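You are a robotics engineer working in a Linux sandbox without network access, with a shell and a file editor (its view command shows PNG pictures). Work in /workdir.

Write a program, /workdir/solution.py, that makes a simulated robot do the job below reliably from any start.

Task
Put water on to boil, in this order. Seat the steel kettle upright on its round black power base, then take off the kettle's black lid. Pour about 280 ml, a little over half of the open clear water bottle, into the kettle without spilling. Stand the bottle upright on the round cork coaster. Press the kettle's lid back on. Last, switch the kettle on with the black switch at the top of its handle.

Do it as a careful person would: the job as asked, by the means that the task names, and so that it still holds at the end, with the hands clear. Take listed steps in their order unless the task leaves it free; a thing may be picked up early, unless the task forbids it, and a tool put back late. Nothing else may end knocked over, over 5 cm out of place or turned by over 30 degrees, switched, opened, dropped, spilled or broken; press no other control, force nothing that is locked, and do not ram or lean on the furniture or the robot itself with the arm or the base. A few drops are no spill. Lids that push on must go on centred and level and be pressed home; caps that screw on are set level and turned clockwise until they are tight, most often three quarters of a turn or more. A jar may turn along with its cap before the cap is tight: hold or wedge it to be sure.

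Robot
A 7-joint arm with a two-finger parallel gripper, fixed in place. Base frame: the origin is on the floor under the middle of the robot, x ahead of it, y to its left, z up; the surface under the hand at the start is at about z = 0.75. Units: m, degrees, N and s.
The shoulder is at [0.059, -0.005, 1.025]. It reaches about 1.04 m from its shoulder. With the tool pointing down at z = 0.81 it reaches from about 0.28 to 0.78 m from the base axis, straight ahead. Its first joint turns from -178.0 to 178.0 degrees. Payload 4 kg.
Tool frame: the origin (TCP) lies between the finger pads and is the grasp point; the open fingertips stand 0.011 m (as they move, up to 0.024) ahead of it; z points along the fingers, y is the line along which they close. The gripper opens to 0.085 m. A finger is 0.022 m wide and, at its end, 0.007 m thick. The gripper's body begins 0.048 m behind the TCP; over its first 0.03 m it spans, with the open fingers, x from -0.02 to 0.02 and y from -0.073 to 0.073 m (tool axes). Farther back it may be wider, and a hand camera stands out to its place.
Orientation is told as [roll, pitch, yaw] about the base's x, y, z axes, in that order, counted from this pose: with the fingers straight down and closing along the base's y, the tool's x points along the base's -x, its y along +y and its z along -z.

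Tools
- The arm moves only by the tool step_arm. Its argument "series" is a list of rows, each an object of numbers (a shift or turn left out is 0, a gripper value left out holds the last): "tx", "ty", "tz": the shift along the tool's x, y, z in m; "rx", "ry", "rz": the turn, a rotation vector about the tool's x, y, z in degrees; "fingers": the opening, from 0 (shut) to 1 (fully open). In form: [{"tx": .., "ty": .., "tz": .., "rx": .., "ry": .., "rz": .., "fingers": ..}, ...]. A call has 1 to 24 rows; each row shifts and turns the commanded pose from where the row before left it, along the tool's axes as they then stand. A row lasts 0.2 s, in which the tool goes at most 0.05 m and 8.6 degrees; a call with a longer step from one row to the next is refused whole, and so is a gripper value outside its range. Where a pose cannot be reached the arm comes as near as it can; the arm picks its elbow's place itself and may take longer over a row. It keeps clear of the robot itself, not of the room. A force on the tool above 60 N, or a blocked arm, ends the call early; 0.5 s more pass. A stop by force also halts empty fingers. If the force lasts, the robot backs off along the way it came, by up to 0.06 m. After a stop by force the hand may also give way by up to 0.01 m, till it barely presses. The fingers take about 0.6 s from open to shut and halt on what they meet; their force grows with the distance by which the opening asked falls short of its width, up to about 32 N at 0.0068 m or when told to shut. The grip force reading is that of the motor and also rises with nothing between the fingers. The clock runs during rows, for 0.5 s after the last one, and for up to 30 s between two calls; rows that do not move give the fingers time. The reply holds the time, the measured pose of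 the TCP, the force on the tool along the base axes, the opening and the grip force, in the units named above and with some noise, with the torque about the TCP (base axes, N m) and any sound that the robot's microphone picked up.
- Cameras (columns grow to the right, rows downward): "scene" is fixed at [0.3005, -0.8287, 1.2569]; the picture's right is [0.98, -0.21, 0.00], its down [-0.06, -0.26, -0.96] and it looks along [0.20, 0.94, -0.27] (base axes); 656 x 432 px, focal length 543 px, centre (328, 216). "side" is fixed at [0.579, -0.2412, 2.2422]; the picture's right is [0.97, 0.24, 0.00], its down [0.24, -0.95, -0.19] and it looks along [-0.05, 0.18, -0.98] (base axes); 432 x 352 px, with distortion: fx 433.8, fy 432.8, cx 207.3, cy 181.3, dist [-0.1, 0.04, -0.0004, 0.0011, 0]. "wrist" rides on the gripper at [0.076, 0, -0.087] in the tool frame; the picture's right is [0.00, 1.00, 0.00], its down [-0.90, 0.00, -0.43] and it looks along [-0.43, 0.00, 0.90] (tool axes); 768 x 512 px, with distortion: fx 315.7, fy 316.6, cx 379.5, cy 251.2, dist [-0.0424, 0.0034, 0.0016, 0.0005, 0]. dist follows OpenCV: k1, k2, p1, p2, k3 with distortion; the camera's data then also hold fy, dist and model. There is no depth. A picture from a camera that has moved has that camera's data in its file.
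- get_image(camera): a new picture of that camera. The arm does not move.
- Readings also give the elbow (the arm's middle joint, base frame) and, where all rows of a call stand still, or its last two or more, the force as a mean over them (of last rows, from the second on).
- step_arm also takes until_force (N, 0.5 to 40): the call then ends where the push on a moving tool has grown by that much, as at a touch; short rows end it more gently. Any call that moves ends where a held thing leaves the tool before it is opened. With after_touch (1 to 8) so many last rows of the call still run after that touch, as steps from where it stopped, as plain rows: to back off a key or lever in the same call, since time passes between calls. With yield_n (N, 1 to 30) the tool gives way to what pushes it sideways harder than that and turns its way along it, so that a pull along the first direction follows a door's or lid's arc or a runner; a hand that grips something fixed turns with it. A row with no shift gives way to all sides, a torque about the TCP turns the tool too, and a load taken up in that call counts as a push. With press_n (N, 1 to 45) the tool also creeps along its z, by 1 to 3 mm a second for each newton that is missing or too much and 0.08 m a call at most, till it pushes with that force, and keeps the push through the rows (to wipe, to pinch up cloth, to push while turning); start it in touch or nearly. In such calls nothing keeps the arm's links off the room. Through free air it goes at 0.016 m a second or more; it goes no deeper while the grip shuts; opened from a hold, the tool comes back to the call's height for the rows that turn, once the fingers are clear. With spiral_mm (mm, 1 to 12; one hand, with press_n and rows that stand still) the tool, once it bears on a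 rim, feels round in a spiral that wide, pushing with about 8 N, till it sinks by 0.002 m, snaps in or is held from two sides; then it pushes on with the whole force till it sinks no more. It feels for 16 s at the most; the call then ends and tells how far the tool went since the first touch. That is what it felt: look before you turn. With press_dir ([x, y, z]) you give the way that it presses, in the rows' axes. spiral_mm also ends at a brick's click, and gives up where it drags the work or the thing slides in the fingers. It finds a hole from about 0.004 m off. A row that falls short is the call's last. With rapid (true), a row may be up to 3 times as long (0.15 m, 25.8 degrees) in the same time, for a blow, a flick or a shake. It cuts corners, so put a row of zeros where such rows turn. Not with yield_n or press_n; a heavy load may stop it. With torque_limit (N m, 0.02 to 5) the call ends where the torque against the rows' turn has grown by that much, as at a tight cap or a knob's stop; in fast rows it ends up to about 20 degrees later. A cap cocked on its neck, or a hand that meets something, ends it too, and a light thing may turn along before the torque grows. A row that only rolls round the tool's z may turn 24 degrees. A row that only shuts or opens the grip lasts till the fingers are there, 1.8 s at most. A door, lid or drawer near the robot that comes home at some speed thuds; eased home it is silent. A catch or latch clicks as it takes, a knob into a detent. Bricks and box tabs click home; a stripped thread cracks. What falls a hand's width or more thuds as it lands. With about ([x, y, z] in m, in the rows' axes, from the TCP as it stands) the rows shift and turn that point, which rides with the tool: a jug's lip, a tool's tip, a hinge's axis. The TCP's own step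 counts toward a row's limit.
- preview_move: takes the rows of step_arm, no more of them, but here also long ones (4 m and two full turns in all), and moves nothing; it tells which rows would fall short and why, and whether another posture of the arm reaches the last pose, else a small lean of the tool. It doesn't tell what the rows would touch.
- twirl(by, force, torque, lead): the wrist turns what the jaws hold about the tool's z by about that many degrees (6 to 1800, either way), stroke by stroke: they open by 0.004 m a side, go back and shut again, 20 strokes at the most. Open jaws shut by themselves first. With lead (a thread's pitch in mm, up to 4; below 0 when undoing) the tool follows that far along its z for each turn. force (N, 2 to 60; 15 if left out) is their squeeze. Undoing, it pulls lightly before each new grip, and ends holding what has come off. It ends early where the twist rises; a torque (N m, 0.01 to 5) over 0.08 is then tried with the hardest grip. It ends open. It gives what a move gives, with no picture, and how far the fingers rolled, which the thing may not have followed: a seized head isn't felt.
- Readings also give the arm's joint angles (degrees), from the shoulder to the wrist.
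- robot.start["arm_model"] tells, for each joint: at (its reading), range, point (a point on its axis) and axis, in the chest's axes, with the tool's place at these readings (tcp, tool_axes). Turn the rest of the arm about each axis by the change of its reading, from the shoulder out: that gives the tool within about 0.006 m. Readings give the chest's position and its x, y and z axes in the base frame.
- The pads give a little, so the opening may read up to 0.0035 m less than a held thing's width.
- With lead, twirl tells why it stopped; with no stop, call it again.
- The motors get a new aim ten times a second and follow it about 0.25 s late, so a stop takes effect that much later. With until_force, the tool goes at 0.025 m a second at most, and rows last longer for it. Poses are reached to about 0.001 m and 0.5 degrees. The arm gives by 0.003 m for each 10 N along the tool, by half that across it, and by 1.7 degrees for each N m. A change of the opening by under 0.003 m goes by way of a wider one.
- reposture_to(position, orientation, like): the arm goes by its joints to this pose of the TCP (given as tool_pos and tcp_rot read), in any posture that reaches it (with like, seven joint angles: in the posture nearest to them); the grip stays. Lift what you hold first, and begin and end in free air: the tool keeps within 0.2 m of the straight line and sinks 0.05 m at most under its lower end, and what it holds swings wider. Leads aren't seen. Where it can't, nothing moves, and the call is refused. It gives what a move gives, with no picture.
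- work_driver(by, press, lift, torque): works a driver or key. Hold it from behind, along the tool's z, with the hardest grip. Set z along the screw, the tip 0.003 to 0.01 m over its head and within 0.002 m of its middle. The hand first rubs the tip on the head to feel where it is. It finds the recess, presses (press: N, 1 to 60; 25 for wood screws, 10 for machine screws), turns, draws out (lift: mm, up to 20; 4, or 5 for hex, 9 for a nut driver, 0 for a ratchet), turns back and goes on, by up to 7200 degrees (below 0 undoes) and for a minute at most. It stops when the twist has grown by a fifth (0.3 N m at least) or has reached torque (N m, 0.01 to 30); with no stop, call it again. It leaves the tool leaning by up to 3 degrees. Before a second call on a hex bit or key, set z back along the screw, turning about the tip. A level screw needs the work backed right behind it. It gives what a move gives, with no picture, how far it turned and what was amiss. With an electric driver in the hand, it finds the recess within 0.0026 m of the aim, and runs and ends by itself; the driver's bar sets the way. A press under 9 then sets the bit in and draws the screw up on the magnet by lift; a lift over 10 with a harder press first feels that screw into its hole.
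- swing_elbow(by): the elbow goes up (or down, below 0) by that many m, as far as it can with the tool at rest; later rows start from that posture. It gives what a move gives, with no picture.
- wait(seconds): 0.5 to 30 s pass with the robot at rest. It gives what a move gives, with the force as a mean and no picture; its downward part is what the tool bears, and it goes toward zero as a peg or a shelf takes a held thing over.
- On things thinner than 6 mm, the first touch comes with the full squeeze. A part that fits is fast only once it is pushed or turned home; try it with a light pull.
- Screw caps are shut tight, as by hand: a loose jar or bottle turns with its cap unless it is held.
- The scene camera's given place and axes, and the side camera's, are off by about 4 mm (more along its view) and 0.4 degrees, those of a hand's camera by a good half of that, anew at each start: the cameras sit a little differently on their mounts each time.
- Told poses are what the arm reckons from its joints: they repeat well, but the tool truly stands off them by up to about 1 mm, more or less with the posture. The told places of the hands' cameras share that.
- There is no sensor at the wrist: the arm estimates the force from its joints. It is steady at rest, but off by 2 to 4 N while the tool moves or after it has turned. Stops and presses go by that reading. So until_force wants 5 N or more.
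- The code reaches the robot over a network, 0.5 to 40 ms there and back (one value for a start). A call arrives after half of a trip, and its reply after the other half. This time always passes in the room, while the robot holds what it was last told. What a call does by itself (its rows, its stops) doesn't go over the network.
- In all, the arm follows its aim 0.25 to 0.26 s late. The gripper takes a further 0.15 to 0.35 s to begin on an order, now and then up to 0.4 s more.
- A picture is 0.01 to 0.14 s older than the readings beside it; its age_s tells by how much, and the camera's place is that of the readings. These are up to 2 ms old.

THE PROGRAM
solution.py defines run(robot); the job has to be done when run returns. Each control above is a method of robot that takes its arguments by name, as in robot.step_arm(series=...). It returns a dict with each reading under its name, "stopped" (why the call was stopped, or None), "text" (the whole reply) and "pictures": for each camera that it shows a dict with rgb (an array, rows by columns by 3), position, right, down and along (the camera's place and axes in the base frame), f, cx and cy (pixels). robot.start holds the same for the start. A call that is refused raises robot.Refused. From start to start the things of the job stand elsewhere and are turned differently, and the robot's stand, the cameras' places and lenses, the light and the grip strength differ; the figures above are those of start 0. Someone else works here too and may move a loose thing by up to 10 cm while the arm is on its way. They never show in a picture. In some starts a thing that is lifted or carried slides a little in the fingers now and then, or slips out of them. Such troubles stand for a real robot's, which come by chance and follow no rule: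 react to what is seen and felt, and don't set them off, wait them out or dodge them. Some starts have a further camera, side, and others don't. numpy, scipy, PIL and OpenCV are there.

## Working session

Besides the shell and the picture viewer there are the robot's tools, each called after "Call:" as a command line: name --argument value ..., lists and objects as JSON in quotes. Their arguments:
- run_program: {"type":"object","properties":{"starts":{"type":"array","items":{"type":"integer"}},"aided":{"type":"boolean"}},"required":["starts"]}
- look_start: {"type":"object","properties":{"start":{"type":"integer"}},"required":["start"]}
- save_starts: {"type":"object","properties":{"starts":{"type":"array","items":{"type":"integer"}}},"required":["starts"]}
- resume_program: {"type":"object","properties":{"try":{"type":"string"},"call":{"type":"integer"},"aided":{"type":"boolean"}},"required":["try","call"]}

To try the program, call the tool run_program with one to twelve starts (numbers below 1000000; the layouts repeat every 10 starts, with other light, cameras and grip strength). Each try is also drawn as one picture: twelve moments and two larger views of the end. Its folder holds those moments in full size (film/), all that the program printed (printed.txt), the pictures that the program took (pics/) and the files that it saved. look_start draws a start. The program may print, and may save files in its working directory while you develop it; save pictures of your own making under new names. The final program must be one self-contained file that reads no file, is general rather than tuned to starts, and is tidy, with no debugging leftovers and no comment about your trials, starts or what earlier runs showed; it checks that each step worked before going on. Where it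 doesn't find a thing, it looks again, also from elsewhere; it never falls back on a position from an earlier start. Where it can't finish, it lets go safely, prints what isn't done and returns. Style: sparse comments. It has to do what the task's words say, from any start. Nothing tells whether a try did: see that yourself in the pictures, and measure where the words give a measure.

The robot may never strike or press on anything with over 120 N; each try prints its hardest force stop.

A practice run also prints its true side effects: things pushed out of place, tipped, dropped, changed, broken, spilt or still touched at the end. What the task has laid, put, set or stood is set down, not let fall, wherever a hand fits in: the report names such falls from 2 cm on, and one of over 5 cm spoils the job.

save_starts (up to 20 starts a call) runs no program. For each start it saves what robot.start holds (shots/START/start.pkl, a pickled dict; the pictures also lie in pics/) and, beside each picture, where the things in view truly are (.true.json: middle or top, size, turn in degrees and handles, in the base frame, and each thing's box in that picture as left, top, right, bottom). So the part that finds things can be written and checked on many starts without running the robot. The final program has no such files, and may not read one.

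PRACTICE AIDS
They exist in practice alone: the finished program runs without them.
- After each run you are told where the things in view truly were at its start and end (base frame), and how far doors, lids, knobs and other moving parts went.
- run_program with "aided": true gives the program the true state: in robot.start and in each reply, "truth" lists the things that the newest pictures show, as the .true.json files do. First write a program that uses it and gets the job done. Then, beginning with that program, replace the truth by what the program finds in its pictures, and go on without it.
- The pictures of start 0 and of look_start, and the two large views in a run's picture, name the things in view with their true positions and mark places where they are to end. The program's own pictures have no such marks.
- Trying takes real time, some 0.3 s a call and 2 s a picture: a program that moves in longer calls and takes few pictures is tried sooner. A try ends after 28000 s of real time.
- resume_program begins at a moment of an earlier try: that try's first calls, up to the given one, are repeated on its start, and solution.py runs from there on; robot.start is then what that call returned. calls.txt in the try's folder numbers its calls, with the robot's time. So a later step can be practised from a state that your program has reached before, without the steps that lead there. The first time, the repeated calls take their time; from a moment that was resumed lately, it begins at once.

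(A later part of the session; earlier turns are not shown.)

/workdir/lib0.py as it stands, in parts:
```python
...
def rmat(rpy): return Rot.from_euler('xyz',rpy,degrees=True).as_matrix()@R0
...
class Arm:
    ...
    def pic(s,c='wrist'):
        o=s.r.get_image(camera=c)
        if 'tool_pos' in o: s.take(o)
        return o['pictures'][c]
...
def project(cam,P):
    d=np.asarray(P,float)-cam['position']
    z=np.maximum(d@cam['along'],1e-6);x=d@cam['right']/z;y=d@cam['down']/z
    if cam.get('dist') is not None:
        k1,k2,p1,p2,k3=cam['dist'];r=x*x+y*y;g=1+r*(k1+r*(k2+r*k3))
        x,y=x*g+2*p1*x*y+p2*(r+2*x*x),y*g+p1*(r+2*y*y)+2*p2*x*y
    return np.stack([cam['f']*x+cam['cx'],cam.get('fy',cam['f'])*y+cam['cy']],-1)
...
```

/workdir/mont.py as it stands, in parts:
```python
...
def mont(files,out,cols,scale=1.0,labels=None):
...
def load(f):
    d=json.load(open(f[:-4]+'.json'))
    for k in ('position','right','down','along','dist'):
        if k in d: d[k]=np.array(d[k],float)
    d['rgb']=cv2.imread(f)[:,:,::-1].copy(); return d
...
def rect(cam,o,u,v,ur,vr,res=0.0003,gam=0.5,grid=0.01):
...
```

View /workdir/v/a.png

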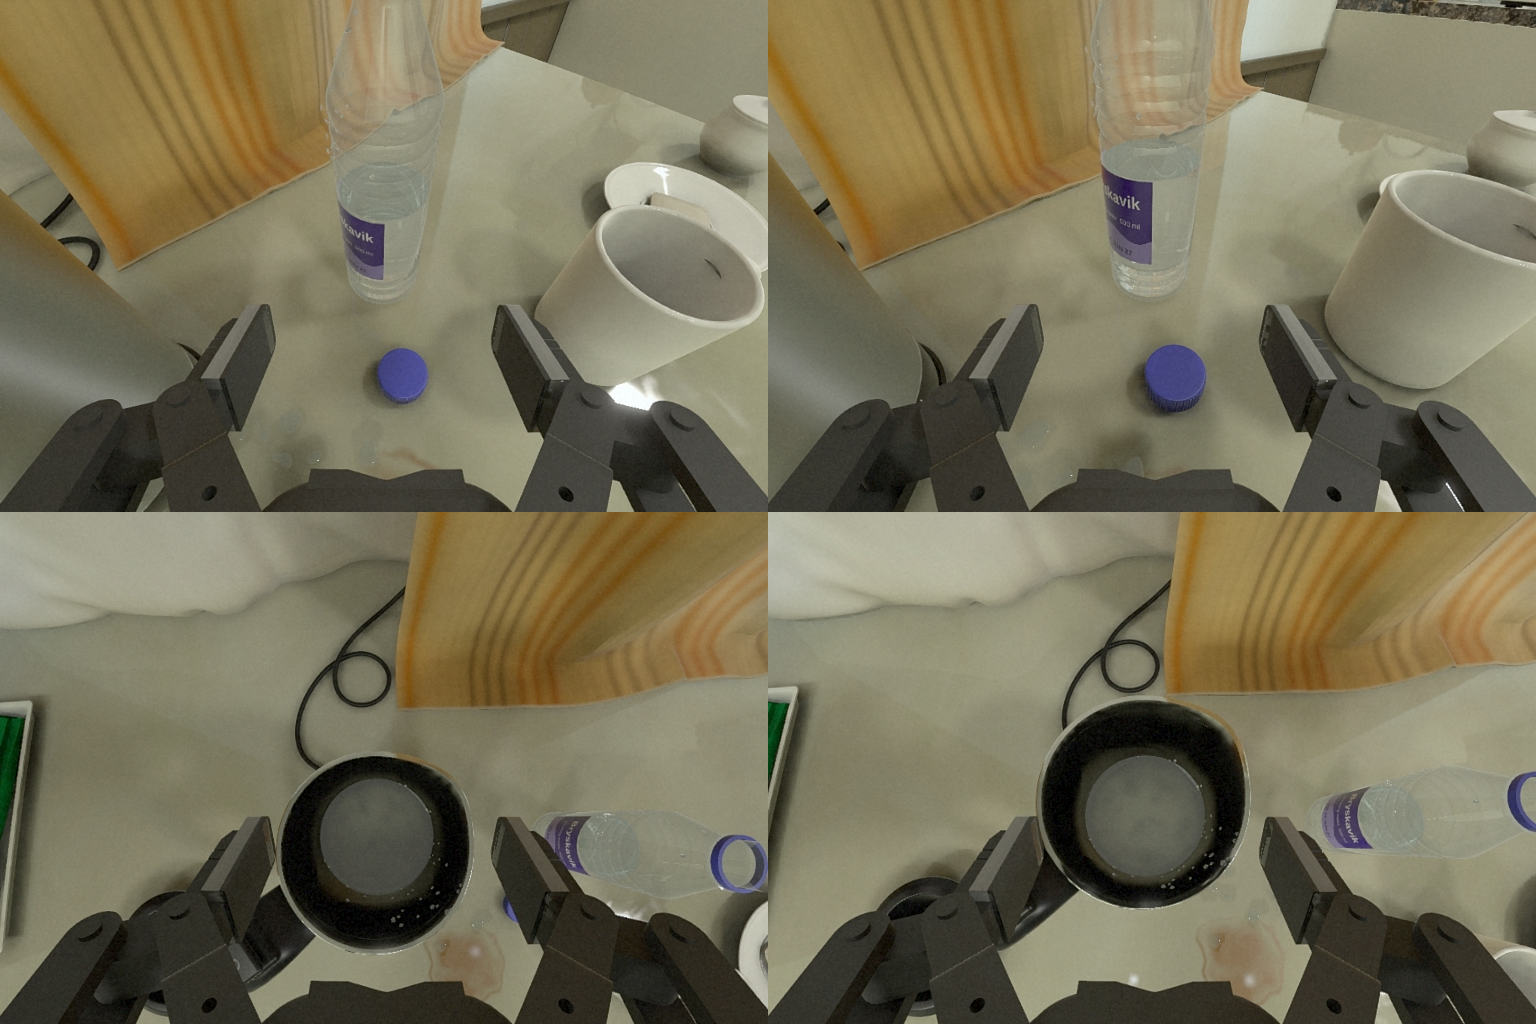

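```bash
cd /workdir; cat >> lib0.py <<'E'
def rays(cam,uv):
    uv=np.asarray(uv,float).reshape(-1,1,2)
    Km=np.array([[cam['f'],0,cam['cx']],[0,cam.get('fy',cam['f']),cam['cy']],[0,0,1]])
    xy=cv2.undistortPoints(uv,Km,cam.get('dist')).reshape(-1,2)
    return xy[:,:1]*cam['right']+xy[:,1:]*cam['down']+cam['along']
def onplane(cam,uv,z):
    d=rays(cam,uv);return cam['position']+d*((z-cam['position'][2])/d[:,2:])
E
cat > t2.py <<'E'
from mont import *
d='runs/010_start4/pics/'
out=[]
for f,b in [(d+'256_wrist.png',[0.661,-0.203,0.75]),('runs/003_start4/pics/023_wrist.png',[0.649,-0.271,0.75]),(sorted(glob.glob('runs/008*/pics/*wrist.png'))[-4],[0.649,-0.271,0.75])]:
    c=load(f);v=np.array(b)-c['position'];v[2]=0;v/=np.linalg.norm(v)
    out.append(rect(c,b,np.cross(v,Z),Z,(-0.045,0.045),(-0.02,0.22),gam=0.9))
cv2.imwrite('v/a.png',np.hstack(out))
# water disc in kettle
for z in (0.81,0.82,0.83,0.84):
  s=''
  for f,sd in (('278',(378,325)),('280',(376,303))):
    c=load(d+f+'_wrist.png');gr=cv2.GaussianBlur(c['rgb'][...,2].astype(np.float32),(0,0),1)
    n,l=cv2.connectedComponents((gr>30).astype(np.uint8));m=(l==l[sd[1],sd[0]]).astype(np.uint8)
    m=cv2.morphologyEx(m,cv2.MORPH_OPEN,cv2.getStructuringElement(2,(31,31)))
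    ct=max(cv2.findContours(m,0,1)[0],key=len)[:,0]
    P=onplane(c,ct,z)[:,:2];A=np.c_[2*P,np.ones(len(P))];x=np.linalg.lstsq(A,(P**2).sum(1),rcond=None)[0]
    s+=f' {x[:2].round(4)} r {np.sqrt(x[2]+x[:2]@x[:2]):.4f}'
  print(z,s)
zs=np.linspace(0.002,0.209,400)
for rb,rn in ((0.0285,0.012),(0.0295,0.012)):
  rs=np.interp(zs,[0,0.008,0.155,0.192,0.209],[.022,rb,rb,rn,rn])
  print('full',[ (h,round((np.pi*rs**2)[zs<h].sum()*(zs[1]-zs[0])*1e6)) for h in (0.08,0.088,0.18,0.19)])
  o=[]
  for th in (40,50,60,70,75,80,82,84,86,88,90):
    x=np.clip((rn-(0.209-zs)/np.tan(np.radians(th)))/rs,-1,1)
    o.append((th,round((rs**2*(np.arccos(x)-x*np.sqrt(1-x*x))).sum()*(zs[1]-zs[0])*1e6)))
  print(o)
E
python3 t2.py
```

```text
0.81  [ 0.6691 -0.0074] r 0.0527 [ 0.668  -0.0076] r 0.0536
0.82  [ 0.6696 -0.0075] r 0.0510 [ 0.6671 -0.0077] r 0.0517
0.83  [ 0.6702 -0.0076] r 0.0493 [ 0.6662 -0.0078] r 0.0498
0.84  [ 0.6707 -0.0077] r 0.0475 [ 0.6652 -0.0078] r 0.0480
full [(0.08, 197), (0.088, 217), (0.18, 431), (0.19, 438)]
[(40, 442), (50, 439), (60, 427), (70, 397), (75, 365), (80, 301), (82, 263), (84, 222), (86, 181), (88, 140), (90, 101)]
full [(0.08, 211), (0.088, 232), (0.18, 461), (0.19, 468)]
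[(40, 472), (50, 469), (60, 456), (70, 423), (75, 388), (80, 319), (82, 280), (84, 238), (86, 195), (88, 153), (90, 112)]
```

View /workdir/v/a.png

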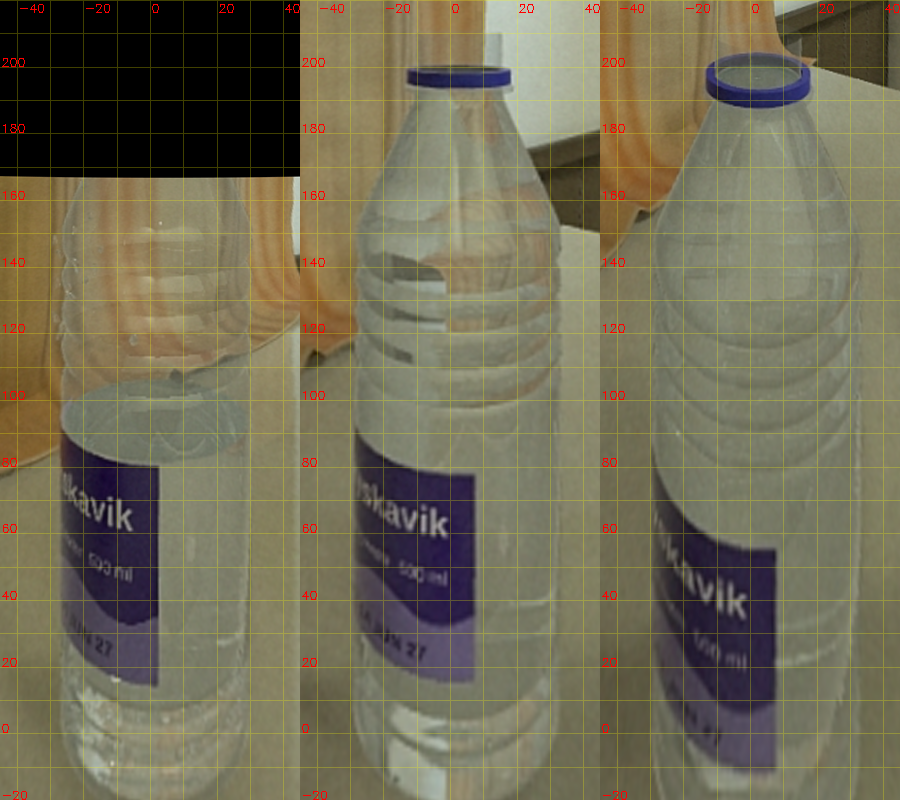

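```bash
cd /workdir; cat > t2.py <<'E'
from mont import *
out=[]
for i,ax in ((0,0),(14,0),(9,1),(7,1)):
    s=pickle.load(open(f'shots/{i}/start.pkl','rb'));R=rmat(s['tcp_rot'])
    out.append(rect(s['pictures']['scene'],s['tool_pos'],R[:,ax],Z,(-0.12,0.12),(-0.03,0.37),res=0.0006,gam=0.6,grid=0.02))
cv2.imwrite('v/a.png',np.hstack(out))
E
python3 t2.py
```

```text
(no output)
```

View /workdir/v/a.png

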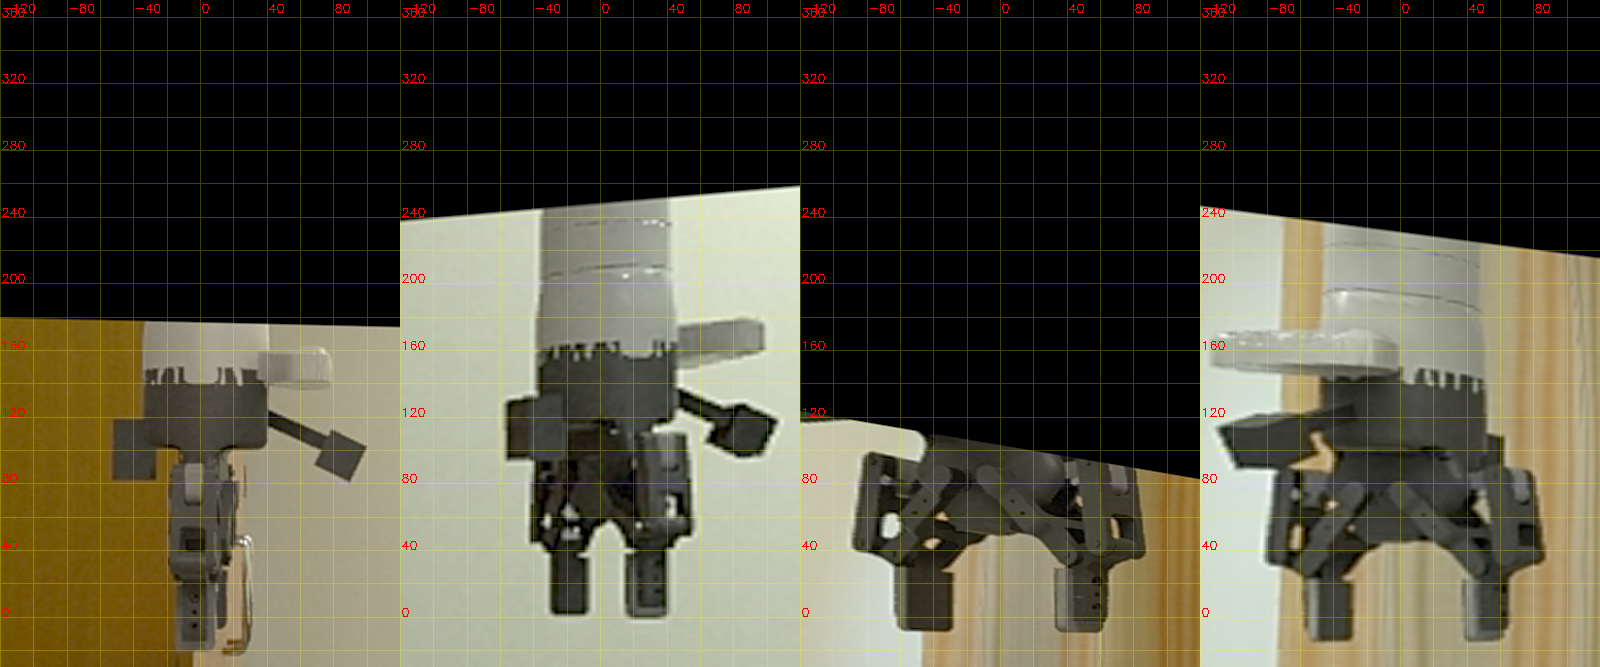

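```bash
mkdir -p /workdir/src; cd /workdir; cat > src/a_geom.py <<'E'
"""Put water on to boil: seat the kettle, open it, pour, close it and switch it on."""
from collections import namedtuple
from itertools import product

import cv2
import numpy as np
from scipy import ndimage
from scipy.spatial.transform import Rotation

TABLE = 0.75
UP = np.array([0.0, 0.0, 1.0])


class Setback(Exception):
    """A step did not work out."""


# Poses are 4 x 4 matrices; lengths are in m and angles in degrees.

def shift(x=0.0, y=0.0, z=0.0):
    pose = np.eye(4)
    pose[:3, 3] = x, y, z
    return pose


def turn(x=0.0, y=0.0, z=0.0):
    pose = np.eye(4)
    pose[:3, :3] = cv2.Rodrigues(np.radians([x, y, z]))[0]
    return pose


def inverse(pose):
    return np.linalg.inv(pose)


def apply(pose, points):
    return np.asarray(points, float) @ pose[:3, :3].T + pose[:3, 3]


def wrap(angle):
    return (angle + 180) % 360 - 180


def yaw_of(pose):
    return np.degrees(np.arctan2(-pose[0, 1], pose[1, 1]))


def tilt_of(pose):
    return np.degrees(np.arccos(np.clip(pose[2, 2], -1, 1)))


def bearing(pose):
    return np.degrees(np.arctan2(pose[1, 3], pose[0, 3]))


def apart(a, b):
    return np.linalg.norm(a[:2, 3] - b[:2, 3])


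def turn_between(a, b):
    return Rotation.from_matrix(a[:3, :3].T @ b[:3, :3]).as_rotvec(degrees=True)


def level(pose, yaw=None, z=None):
    """An upright pose at the same place."""
    x, y, height = pose[:3, 3]
    return shift(x, y, height if z is None else z) @ turn(z=yaw_of(pose) if yaw is None else yaw)


def hand(heading, lean):
    """The tool leaning from straight down toward a heading, with its camera on top."""
    return turn(z=heading) @ turn(y=-lean) @ turn(x=180)


def densify(poses, step, angle):
    """The poses after the first, with so many between them that no move is longer than given."""
    out = []
    for a, b in zip(poses, poses[1:]):
        move, spin = b[:3, 3] - a[:3, 3], turn_between(a, b)
        count = max(1, int(np.ceil(max(np.linalg.norm(move) / step, np.linalg.norm(spin) / angle))))
        out += [shift(*move * i / count) @ a @ turn(*spin * i / count) for i in range(1, count + 1)]
    return out


def circles(*sections, count=48):
    """Points on level circles round the z axis, each given as (radius, z)."""
    a = np.linspace(0, 2 * np.pi, count, endpoint=False)
    return np.vstack([np.c_[r * np.cos(a), r * np.sin(a), np.full(count, z)] for r, z in sections])


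def box(xs, ys, zs):
    return np.array(list(product(xs, ys, zs)), float)
E
cat > t2.py <<'E'
from mont import *
ims=[]
for i in range(20):
    s=pickle.load(open(f'shots/{i}/start.pkl','rb'));c=s['pictures']['wrist'];ims.append(c['rgb'])
    R=rmat(s['tcp_rot'])
    if i<6: print((R.T@(c['position']-s['tool_pos'])).round(4),(R.T@c['along']).round(4),(R.T@c['right']).round(4),c['f'],c['cx'],c['cy'],c['dist'],s['gripper_width'])
c=load('runs/003_start4/pics/003_wrist.png');R=rmat([-0.3,35.1,179.8]);p=np.array([0.5002,-0.0001,1.2002])
S=4
im=cv2.resize((255*(c['rgb'][:,:,::-1]/255.)**0.55).astype(np.uint8),None,fx=S,fy=S,interpolation=cv2.INTER_CUBIC)
import itertools
for sg in (-1,1):
  for P in itertools.product((-.011,.011),(sg*.0426,sg*.0496),(.011,-.0265)):
    u=project(c,R@P+p);cv2.circle(im,tuple(((u+.5)*S).astype(int)),3,(0,0,255),-1)
  for P in itertools.product((-.02,-.011,.011,.02),(sg*.02,),(-.048,)):
    u=project(c,R@P+p);cv2.circle(im,tuple(((u+.5)*S).astype(int)),3,(0,255,0),-1)
cv2.imwrite('v/a.png',im[290*S:,280*S:700*S])
E
python3 t2.py
```

```text
[ 0.0754  0.0002 -0.0876] [-0.4314 -0.0015  0.9022] [-0.0012  1.      0.0011] 315.7 379.5 251.2 [-0.0424  0.0034  0.0016  0.0005  0.    ] 0.0851
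[ 0.0761  0.0001 -0.0879] [-0.4291 -0.0013  0.9033] [-1.3e-03  1.0e+00  8.0e-04] 315.7 379.5 251.2 [-0.0424  0.0034  0.0016  0.0005  0.    ] 0.0852
[ 0.0753 -0.0007 -0.0879] [-4.315e-01  6.000e-04  9.021e-01] [-0.001   1.     -0.0011] 315.7 379.5 251.2 [-0.0424  0.0034  0.0016  0.0005  0.    ] 0.0851
[ 0.0755  0.0006 -0.0879] [-4.298e-01 -7.000e-04  9.030e-01] [5.0e-04 1.0e+00 1.1e-03] 315.7 379.5 251.2 [-0.0424  0.0034  0.0016  0.0005  0.    ] 0.0851
[ 0.0763 -0.0001 -0.088 ] [-4.301e-01 -6.000e-04  9.028e-01] [-8.e-04  1.e+00  3.e-04] 315.7 379.5 251.2 [-0.0424  0.0034  0.0016  0.0005  0.    ] 0.0853
[ 0.0751  0.0007 -0.0882] [-4.308e-01 -1.000e-04  9.024e-01] [-1.7e-03  1.0e+00 -8.0e-04] 315.7 379.5 251.2 [-0.0424  0.0034  0.0016  0.0005  0.    ] 0.0852
```

View /workdir/v/a.png

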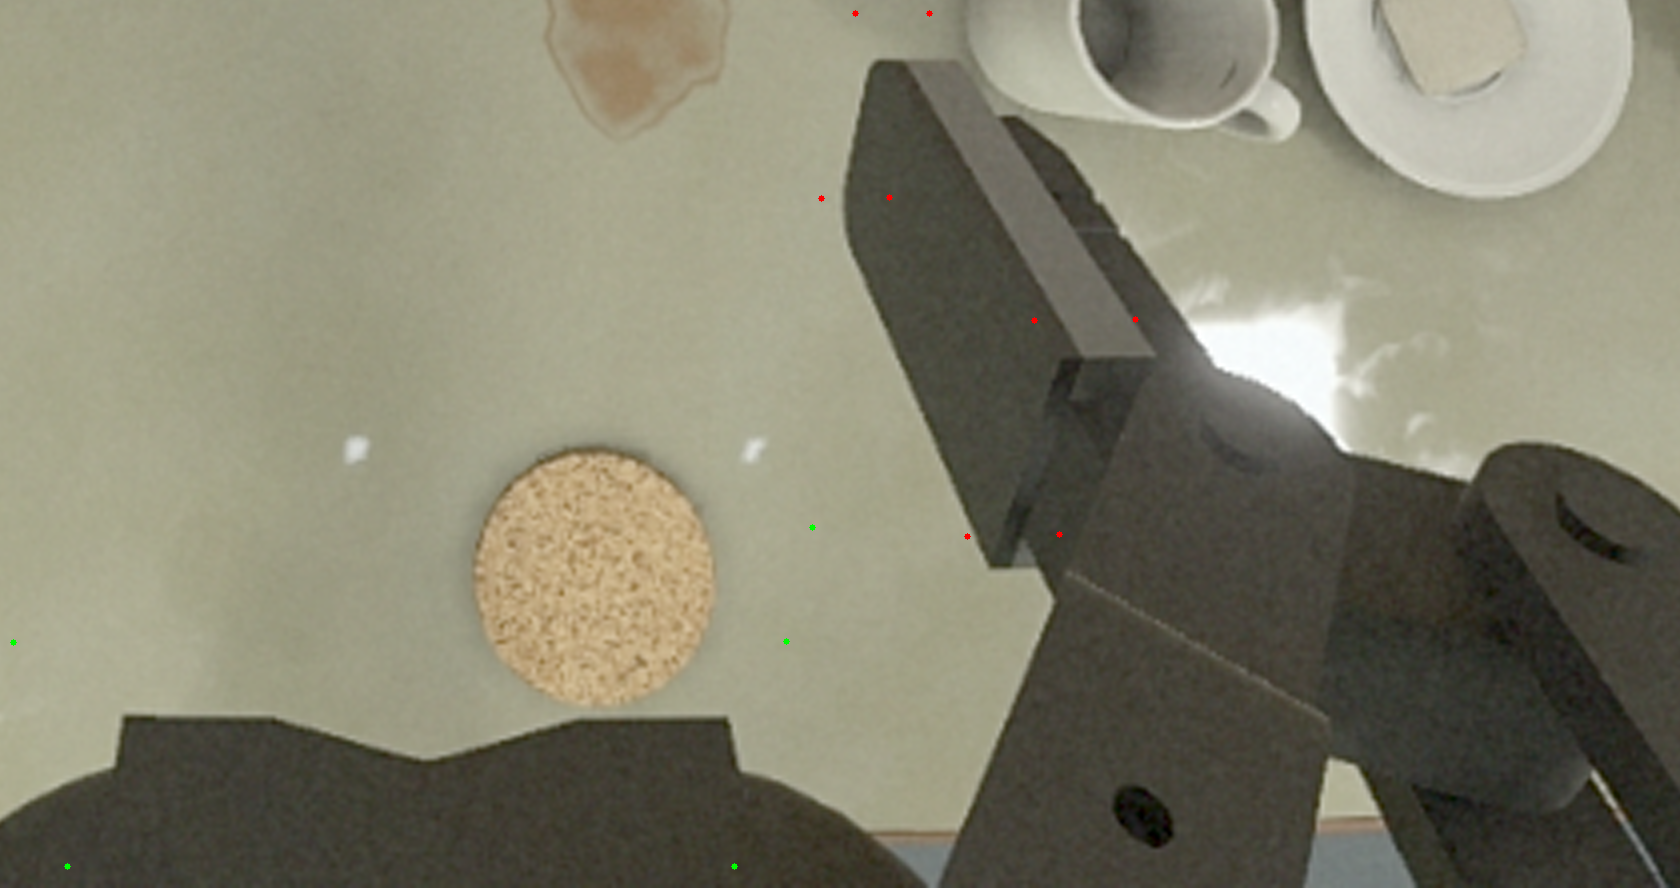

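```bash
cd /workdir; cat > src/b_shapes.py <<'E'
# A shape is a list of convex parts. The outline of a part with edge=True is looked for in
# pictures; any other part only hides those listed before it.
Part = namedtuple("Part", "points edge")

BASE_TOP = 0.013
COASTER_TOP = 0.006

# Kettle and lid: z is the axis and x points to the handle.
RIM_RADIUS, RIM_HEIGHT = 0.056, 0.156
LID_SEAT = shift(z=0.136)
LID_BAR = 0.050
SWITCH_PIVOT = shift(0.077, 0, 0.179)
SWITCH_PLATE = box((-0.0005, 0.0285), (-0.011, 0.011), (0.0, 0.003))
SWITCH_THROW = 14
# Cross-sections of the handle: outer x and z, inner x and z, half width.
HANDLE = [(0.056, 0.160, 0.060, 0.146, 0.016), (0.070, 0.173, 0.072, 0.156, 0.0175),
          (0.088, 0.175, 0.083, 0.158, 0.0175), (0.101, 0.166, 0.088, 0.154, 0.017),
          (0.106, 0.145, 0.090, 0.140, 0.016), (0.104, 0.105, 0.089, 0.105, 0.013),
          (0.100, 0.060, 0.085, 0.066, 0.012), (0.088, 0.034, 0.078, 0.046, 0.012),
          (0.056, 0.021, 0.056, 0.037, 0.012)]

BOTTLE_PROFILE = [(0.023, 0.0), (0.0295, 0.008), (0.0295, 0.154), (0.0125, 0.192), (0.0125, 0.209)]
BOTTLE_LIP = BOTTLE_PROFILE[-1]
NECK_RING = 0.196


def moved(shape, pose):
    return [Part(apply(pose, part.points), part.edge) for part in shape]


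def handle_parts():
    a = np.linspace(0, 2 * np.pi, 16, endpoint=False)
    c, s = (np.sign(v) * np.abs(v) ** 0.7 for v in (np.cos(a), np.sin(a)))
    rings = [np.c_[(xo + xi + (xo - xi) * c) / 2, w * s, (zo + zi + (zo - zi) * c) / 2]
             for xo, zo, xi, zi, w in HANDLE]
    return [Part(np.vstack(pair), True) for pair in zip(rings, rings[1:])]


def tip_reach(width):
    """How far the fingertips stand ahead of the TCP at this opening."""
    return np.sqrt(0.057 ** 2 - (width / 2 - 0.006) ** 2) - 0.0328


def finger_parts(width):
    y, z = width / 2, tip_reach(width)
    link = box((-0.016, 0.016), (y + 0.001, y + 0.038), (z - 0.039, z - 0.06))
    right = [Part(box((-0.011, 0.011), (y, y + 0.007), (z, z - 0.0375)), True),
             Part(box((-0.009, 0.012), (y + 0.004, y + 0.016), (z - 0.003, z - 0.045)), False),
             Part(np.vstack([link, box((-0.022, 0.022), (0.008, 0.07), (-0.07, -0.09))]), False)]
    palm = Part(box((-0.014, 0.02), (-0.035, 0.035), (-0.047, -0.09)), False)
    return right + moved(right, turn(z=180)) + [palm]


BASE = [Part(circles((0.053, 0.003), (0.053, 0.011)), True)]
COASTER = [Part(circles((0.05, 0.0), (0.05, COASTER_TOP)), True)]
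BOTTLE = [Part(circles(*BOTTLE_PROFILE), False),
          Part(circles((0.0155, NECK_RING - 0.002), (0.0155, NECK_RING + 0.002)), True)]
LID = [Part(circles((0.046, 0.002), (0.052, 0.020)), False),
       Part(circles((0.0593, 0.022), (0.059, 0.026), (0.055, 0.032)), True),
       Part(np.vstack([box((-0.01,), (-0.013, 0.013), (0.041, 0.048)),
                       box((0.03,), (-0.0145, 0.0145), (0.042, 0.050)),
                       box((0.056,), (-0.016, 0.016), (0.036, 0.045))]), True),
       Part(box((-0.07, -0.047), (-0.03, 0.03), (0.016, 0.032)), False)]
OPEN_KETTLE = [Part(circles((0.049, 0.001), (0.054, 0.008), (0.054, 0.02)), True), *handle_parts(),
               Part(circles((0.055, 0.02), (0.055, RIM_HEIGHT)), False),
               Part(circles((0.054, RIM_HEIGHT)), True),
               Part(box((-0.07, -0.04), (-0.04, 0.04), (0.15, RIM_HEIGHT)), False),
               Part(apply(SWITCH_PIVOT, SWITCH_PLATE), True)]
KETTLE = OPEN_KETTLE + moved(LID, LID_SEAT)

# A thing is first sought by a level disc (or ring) of its tint: its height and radii.
Thing = namedtuple("Thing", "name shape tint height radii turns")
THE_BASE = Thing("base", BASE, "black", BASE_TOP, (0.0, 0.053), False)
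THE_COASTER = Thing("coaster", COASTER, "cork", COASTER_TOP, (0.0, 0.05), False)
THE_BOTTLE = Thing("bottle", BOTTLE, "blue", NECK_RING, (0.012, 0.0165), False)
THE_LID = Thing("lid", LID, "black", 0.026, (0.0, 0.059), True)
THE_KETTLE = Thing("kettle", KETTLE, "black", 0.162, (0.0, 0.059), True)
THE_OPEN_KETTLE = Thing("kettle", OPEN_KETTLE, "black", RIM_HEIGHT, (0.0, 0.054), True)
E
cat > src/c_vision.py <<'E'
def camera_pose(picture):
    pose = shift(*picture["position"])
    axes = np.c_[picture["right"], picture["down"], picture["along"]]
    pose[:3, :3] = Rotation.from_matrix(axes).as_matrix()
    return pose


class View:
    """A picture, its camera, and how much each pixel has of the tints that things are known by."""

    def __init__(self, picture, pose=None):
        self.pose = camera_pose(picture) if pose is None else pose
        self.focal = np.array([picture["f"], picture.get("fy", picture["f"])])
        self.centre = np.array([picture["cx"], picture["cy"]])
        self.dist = picture.get("dist", np.zeros(5))
        rgb = cv2.GaussianBlur(np.asarray(picture["rgb"], np.float32), (0, 0), 0.8)
        self.rgb = rgb / self.table_colour(rgb)
        red, green, blue = self.rgb.transpose(2, 0, 1)
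        self.grey = self.rgb.mean(2)
        self.tints = {"black": 1 - np.minimum(self.rgb.max(2), 1.1),
                      "cork": 2 * (red - green) / (self.grey + 0.1),
                      "blue": (blue - np.maximum(red, green)) / (self.grey + 0.3)}
        self.clear = np.ones(self.grey.shape, np.float32)

    @staticmethod
    def table_colour(rgb):
        pixels = rgb[::4, ::4].reshape(-1, 3)
        pale = pixels[pixels.min(1) >= 0.5 * pixels.max(1)]
        bright = pale.sum(1) >= 0.6 * np.percentile(pale.sum(1), 90)
        return np.median(pale[bright], axis=0)

    def flatten(self, points):
        local = (points - self.pose[:3, 3]) @ self.pose[:3, :3]
        return local[..., :2] / np.maximum(local[..., 2:], 0.004)

    def pixels(self, flat):
        k1, k2, p1, p2, k3 = self.dist
        x, y = flat[..., 0], flat[..., 1]
        r = np.minimum(x * x + y * y, 3.0)
        skew = np.stack([2 * p1 * x * y + p2 * (r + 2 * x * x), 2 * p2 * x * y + p1 * (r + 2 * y * y)], -1)
        gain = 1 + r * (k1 + r * (k2 + r * k3))
        return (flat * gain[..., None] + np.clip(skew, -0.1, 0.1)) * self.focal + self.centre

    def project(self, points):
        return self.pixels(self.flatten(points))

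    @staticmethod
    def sample(image, uv):
        return cv2.remap(image, uv.astype(np.float32), None, cv2.INTER_LINEAR)

    def hide(self, shape):
        """Mark what this shape covers as not seen."""
        for part in shape:
            hull = cv2.convexHull(np.clip(self.project(part.points), -5000, 5000).astype(np.int32))
            cv2.fillConvexPoly(self.clear, hull, 0)
            cv2.polylines(self.clear, [hull], True, 0, 5)

    def outline(self, shape):
        """Points in space on a shape's outline, and the outward normals there in the picture."""
        polygons, points, normals, owners = [], [], [], []
        for index, part in enumerate(shape):
            flat = self.flatten(part.points)
            order = cv2.convexHull(flat.astype(np.float32), returnPoints=False).ravel()
            corners, ends = flat[order], part.points[order]
            sides = np.roll(corners, -1, 0) - corners
            lengths = np.linalg.norm(sides, axis=1) + 1e-9
            outward = np.c_[sides[:, 1], -sides[:, 0]] / lengths[:, None]
            polygons.append((outward, (outward * corners).sum(1)))
            if part.edge:
                run = np.cumsum(lengths)
                at = np.arange(0, run[-1], max(3 / self.focal[0], run[-1] / 400))
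                side = np.searchsorted(run, at, side="right")
                share = 1 - (run[side] - at) / lengths[side]
                points.append(ends[side] + (np.roll(ends, -1, 0) - ends)[side] * share[:, None])
                normals.append(outward[side])
                owners.append(np.full(len(at), index))
        points, normals, owners = np.vstack(points), np.vstack(normals), np.concatenate(owners)
        beside = self.flatten(points) + normals * 2 / self.focal
        keep = np.ones(len(points), bool)
        for index, (outward, offset) in enumerate(polygons):
            covers = owners != index if shape[index].edge else owners < index
            keep &= ~(covers & (beside @ outward.T < offset).all(1))
        return points[keep], normals[keep]

    def edges(self, shape, tint, reach):
        """Pairs outline points with the nearest fall of the tint; also counts the points in sight."""
        points, normals = self.outline(shape)
        if not len(points):
            return points, normals, normals, 0
        uv = self.project(points)
        span = np.clip(reach * self.focal[0] / np.linalg.norm(points - self.pose[:3, 3], axis=1), 2.5, 60)
        steps = np.arange(-np.ceil(span.max()) - 2, np.ceil(span.max()) + 3)
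        line = uv[:, None] + steps[:, None] * normals[:, None]
        clear = ndimage.minimum_filter1d(self.sample(self.clear, line), 5, axis=1) > 0.99
        fall = -np.gradient(self.sample(self.tints[tint], line), axis=1) * clear
        peaks = fall * (fall >= ndimage.maximum_filter1d(fall, 3, axis=1)) * (np.abs(steps) <= span[:, None])
        best = (peaks * np.exp(-(steps / span[:, None]) ** 2))[:, 1:-1].argmax(1) + 1
        rows = np.arange(len(best))
        before, top, after = (fall[rows, best + k] for k in (-1, 0, 1))
        offset = steps[best] + 0.5 * (after - before) / np.maximum(2 * top - before - after, 1e-6)
        in_sight = clear[:, len(steps) // 2]
        good = in_sight & (peaks[rows, best] > 0.04)
        return points[good], normals[good], (uv + normals * offset[:, None])[good], in_sight.sum()


Fit = namedtuple("Fit", "pose share count")


def fit(views, shape, tint, pose, slack, reach=0.01, about=(0, 0, 0)):
    """Pull a shape's outline onto the edges in the views.

    slack is how far the pose may be off: x, y, z and the turns about them, through the point about.
    Returns the pose, the share of the outline in sight that lies on an edge, and that many points.
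    """
    slack = np.array(slack, float)
    free = np.flatnonzero(slack)
    pivot = shift(*about)

    def posed(values):
        full = np.zeros(6)
        full[free] = values * slack[free]
        return pose @ pivot @ shift(*full[:3]) @ turn(*full[3:]) @ inverse(pivot)

    values = np.zeros(len(free))
    for scale in (1, 1, 0.7, 0.5, 0.3, 0.2, 0.1, 0.1):
        now = posed(values)
        found = [view.edges(moved(shape, now), tint, reach * scale) for view in views]

        def misses(trial):
            change = posed(trial) @ inverse(now)
            return np.concatenate([((view.project(apply(change, points)) - uv) * normals).sum(1)
                                   for view, (points, normals, uv, _) in zip(views, found)])

        miss = misses(values)
        if len(miss) < 8:
            return Fit(now, 0.0, 0)
        slopes = np.stack([(misses(values + step) - miss) / 0.01 for step in 0.01 * np.eye(len(free))], 1)
        step = np.zeros(len(free))
        for _ in range(6):
            left = miss + slopes @ step
            weights = 0.2 / (1 + (left / max(0.7, 1.5 * np.median(np.abs(left)))) ** 2)
            weighted = slopes.T * weights
            step = -np.linalg.solve(weighted @ slopes + np.eye(len(free)), weighted @ miss + values)
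        values = values + step
    near = np.concatenate([1.0 + 0.0006 * view.focal[0] / np.linalg.norm(points - view.pose[:3, 3], axis=1)
                           for view, (points, *_) in zip(views, found)])
    count = int((np.abs(misses(values)) < near).sum())
    return Fit(posed(values), count / sum(entry[3] for entry in found), count)
E
cat > build.sh <<'E'
#!/bin/bash
cd /workdir; python3 - "$@" <<'P'
import glob,sys
s='\n\n'.join(open(f).read() for f in sorted(glob.glob('src/[a-y]_*.py')))
open('main.py','w').write(s)
open('solution.py','w').write(s+''.join('\n\n'+open(f).read() for f in sys.argv[1:]))
P
E
chmod +x build.sh; ./build.sh
cat > t3.py <<'E'
from main import *
import pickle,glob,time
from lib0 import rmat
NOM=shift(0.0757,0,-0.0878)@turn(y=-25.5)@turn(z=90)
if __name__=='__main__':
  out=[];noms=[]
  for f in sorted(glob.glob('shots/*/start.pkl'),key=lambda f:int(f.split('/')[1])):
    s=pickle.load(open(f,'rb'));T=shift(*s['tool_pos']);T[:3,:3]=rmat(s['tcp_rot'])
    n=inverse(T)@camera_pose(s['pictures']['wrist']);noms.append([*n[:3,3]*1000,*turn_between(NOM,n)])
    t0=time.time();v=View(s['pictures']['wrist'],NOM)
    r=fit([v],finger_parts(0.0852),'black',np.eye(4),[.003]*3+[.2]*3,0.012,NOM[:3,3])
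    m=inverse(r.pose)@NOM;out.append([*(m[:3,3]-NOM[:3,3])*1000,*turn_between(NOM,m),r.share])
    if len(out)<8: print(f,np.round(out[-1],2),r.count,round(time.time()-t0,2),'side' in s['pictures'])
  print(len(out),np.mean(out,0).round(2),np.std(out,0).round(2),np.min(out,0).round(2),np.max(out,0).round(2));print(np.mean(noms,0).round(2),np.std(noms,0).round(2))
E
```

```text
(no output)
```

Call:
save_starts --starts '[20,21,22,23,24,25,26,27,28,29,30,31,32,33,34,35,36,37,38,39]'

```text
shots/20: start.pkl, pics/000_scene.true.json, pics/000_wrist.true.json, pics/000_side.true.json
shots/21: start.pkl, pics/000_scene.true.json, pics/000_wrist.true.json, pics/000_side.true.json
shots/22: start.pkl, pics/000_scene.true.json, pics/000_wrist.true.json, pics/000_side.true.json
shots/23: start.pkl, pics/000_scene.true.json, pics/000_wrist.true.json, pics/000_side.true.json
shots/24: start.pkl, pics/000_scene.true.json, pics/000_wrist.true.json, pics/000_side.true.json
shots/25: start.pkl, pics/000_scene.true.json, pics/000_wrist.true.json, pics/000_side.true.json
shots/26: start.pkl, pics/000_scene.true.json, pics/000_wrist.true.json, pics/000_side.true.json
shots/27: start.pkl, pics/000_scene.true.json, pics/000_wrist.true.json, pics/000_side.true.json
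shots/28: start.pkl, pics/000_scene.true.json, pics/000_wrist.true.json, pics/000_side.true.json
shots/29: start.pkl, pics/000_scene.true.json, pics/000_wrist.true.json, pics/000_side.true.json
shots/30: start.pkl, pics/000_scene.true.json, pics/000_wrist.true.json, pics/000_side.true.json
shots/31: start.pkl, pics/000_scene.true.json, pics/000_wrist.true.json, pics/000_side.true.json
shots/32: start.pkl, pics/000_scene.true.json, pics/000_wrist.true.json, pics/000_side.true.json
shots/33: start.pkl, pics/000_scene.true.json, pics/000_wrist.true.json, pics/000_side.true.json
shots/34: start.pkl, pics/000_scene.true.json, pics/000_wrist.true.json, pics/000_side.true.json
shots/35: start.pkl, pics/000_scene.true.json, pics/000_wrist.true.json, pics/000_side.true.json
shots/36: start.pkl, pics/000_scene.true.json, pics/000_wrist.true.json, pics/000_side.true.json
shots/37: start.pkl, pics/000_scene.true.json, pics/000_wrist.true.json, pics/000_side.true.json
shots/38: start.pkl, pics/000_scene.true.json, pics/000_wrist.true.json, pics/000_side.true.json
shots/39: start.pkl, pics/000_scene.true.json, pics/000_wrist.true.json, pics/000_side.true.json
```

```bash
cd /workdir; python3 t3.py
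```

```text
shots/0/start.pkl [-2.95 -0.63 -0.38 -0.03  0.    0.02  0.8 ] 88 0.09 True
shots/1/start.pkl [-1.49  3.22 -1.45 -0.01  0.03 -0.03  0.62] 67 0.11 True
shots/2/start.pkl [-1.72  1.37 -0.07 -0.02 -0.   -0.04  0.77] 86 0.1 True
shots/3/start.pkl [-1.22 -0.13 -0.95 -0.02 -0.01 -0.02  0.68] 74 0.09 True
shots/4/start.pkl [ 1.15 -1.2   1.21  0.01 -0.03 -0.02  0.81] 94 0.09 True
shots/5/start.pkl [-4.03  0.34  2.76 -0.01  0.01  0.    0.83] 96 0.09 True
shots/6/start.pkl [-0.03  0.82 -0.31 -0.01  0.01 -0.    0.52] 58 0.09 True
40 [-0.36  0.43  0.34 -0.    0.01  0.01  0.72] [2.3  1.75 2.86 0.02 0.03 0.04 0.11] [-4.13 -2.31 -8.81 -0.03 -0.04 -0.06  0.29] [6.72 6.34 6.96 0.06 0.06 0.1  0.86]
[ 7.563e+01  1.000e-02 -8.790e+01  2.000e-02  0.000e+00  1.000e-02] [0.44 0.49 0.18 0.06 0.06 0.06]
```

```bash
cd /workdir; cat > viz.py <<'E'
from main import *
import pickle,glob,time,json
from lib0 import rmat
from mont import load,mont
NOM=shift(0.0757,0,-0.0879)@turn(y=-25.48)@turn(z=90)
def overlay(pic,v,shape,tint,size=600,reach=0.002,box_=None,gam=0.55):
    P,n=v.outline(shape);uv=v.project(P);P2,n2,uv2,_=v.edges(shape,tint,reach)
    h,w=v.grey.shape
    ok=(uv[:,0]>0)&(uv[:,0]<w)&(uv[:,1]>0)&(uv[:,1]<h)
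    if box_ is None:
        lo=np.maximum(uv[ok].min(0)-15,0).astype(int);hi=np.minimum(uv[ok].max(0)+15,[w,h]).astype(int)
    else: lo,hi=np.array(box_[:2]),np.array(box_[2:])
    S=size/max(hi-lo)
    im=(255*(pic['rgb'][lo[1]:hi[1],lo[0]:hi[0],::-1]/255.)**gam).astype(np.uint8)
    im=cv2.resize(im,None,fx=S,fy=S,interpolation=cv2.INTER_CUBIC)
    for U,c in ((uv,(0,0,255)),(uv2,(0,255,0))):
        for u in U: cv2.circle(im,tuple(((u-lo+.5)*S).astype(int)),1,c,-1)
    return im
def mount(pic,w=0.0852):
    v=View(pic,NOM)
    r=fit([v],finger_parts(w),'black',np.eye(4),[.003]*3+[.2]*3,0.012,NOM[:3,3])
    return inverse(r.pose)@NOM,r,v
E
python3 -c "
from viz import *
o=[]
for i in (1,6,3,4):
    p=load(f'shots/{i}/pics/000_wrist.png');m,r,v=mount(p);o.append(overlay(p,v,moved(finger_parts(.0852),r.pose),'black',900,box_=(160,270,600,440)))
mont(o,'v/a.png',2)
"
```

```text
(no output)
```

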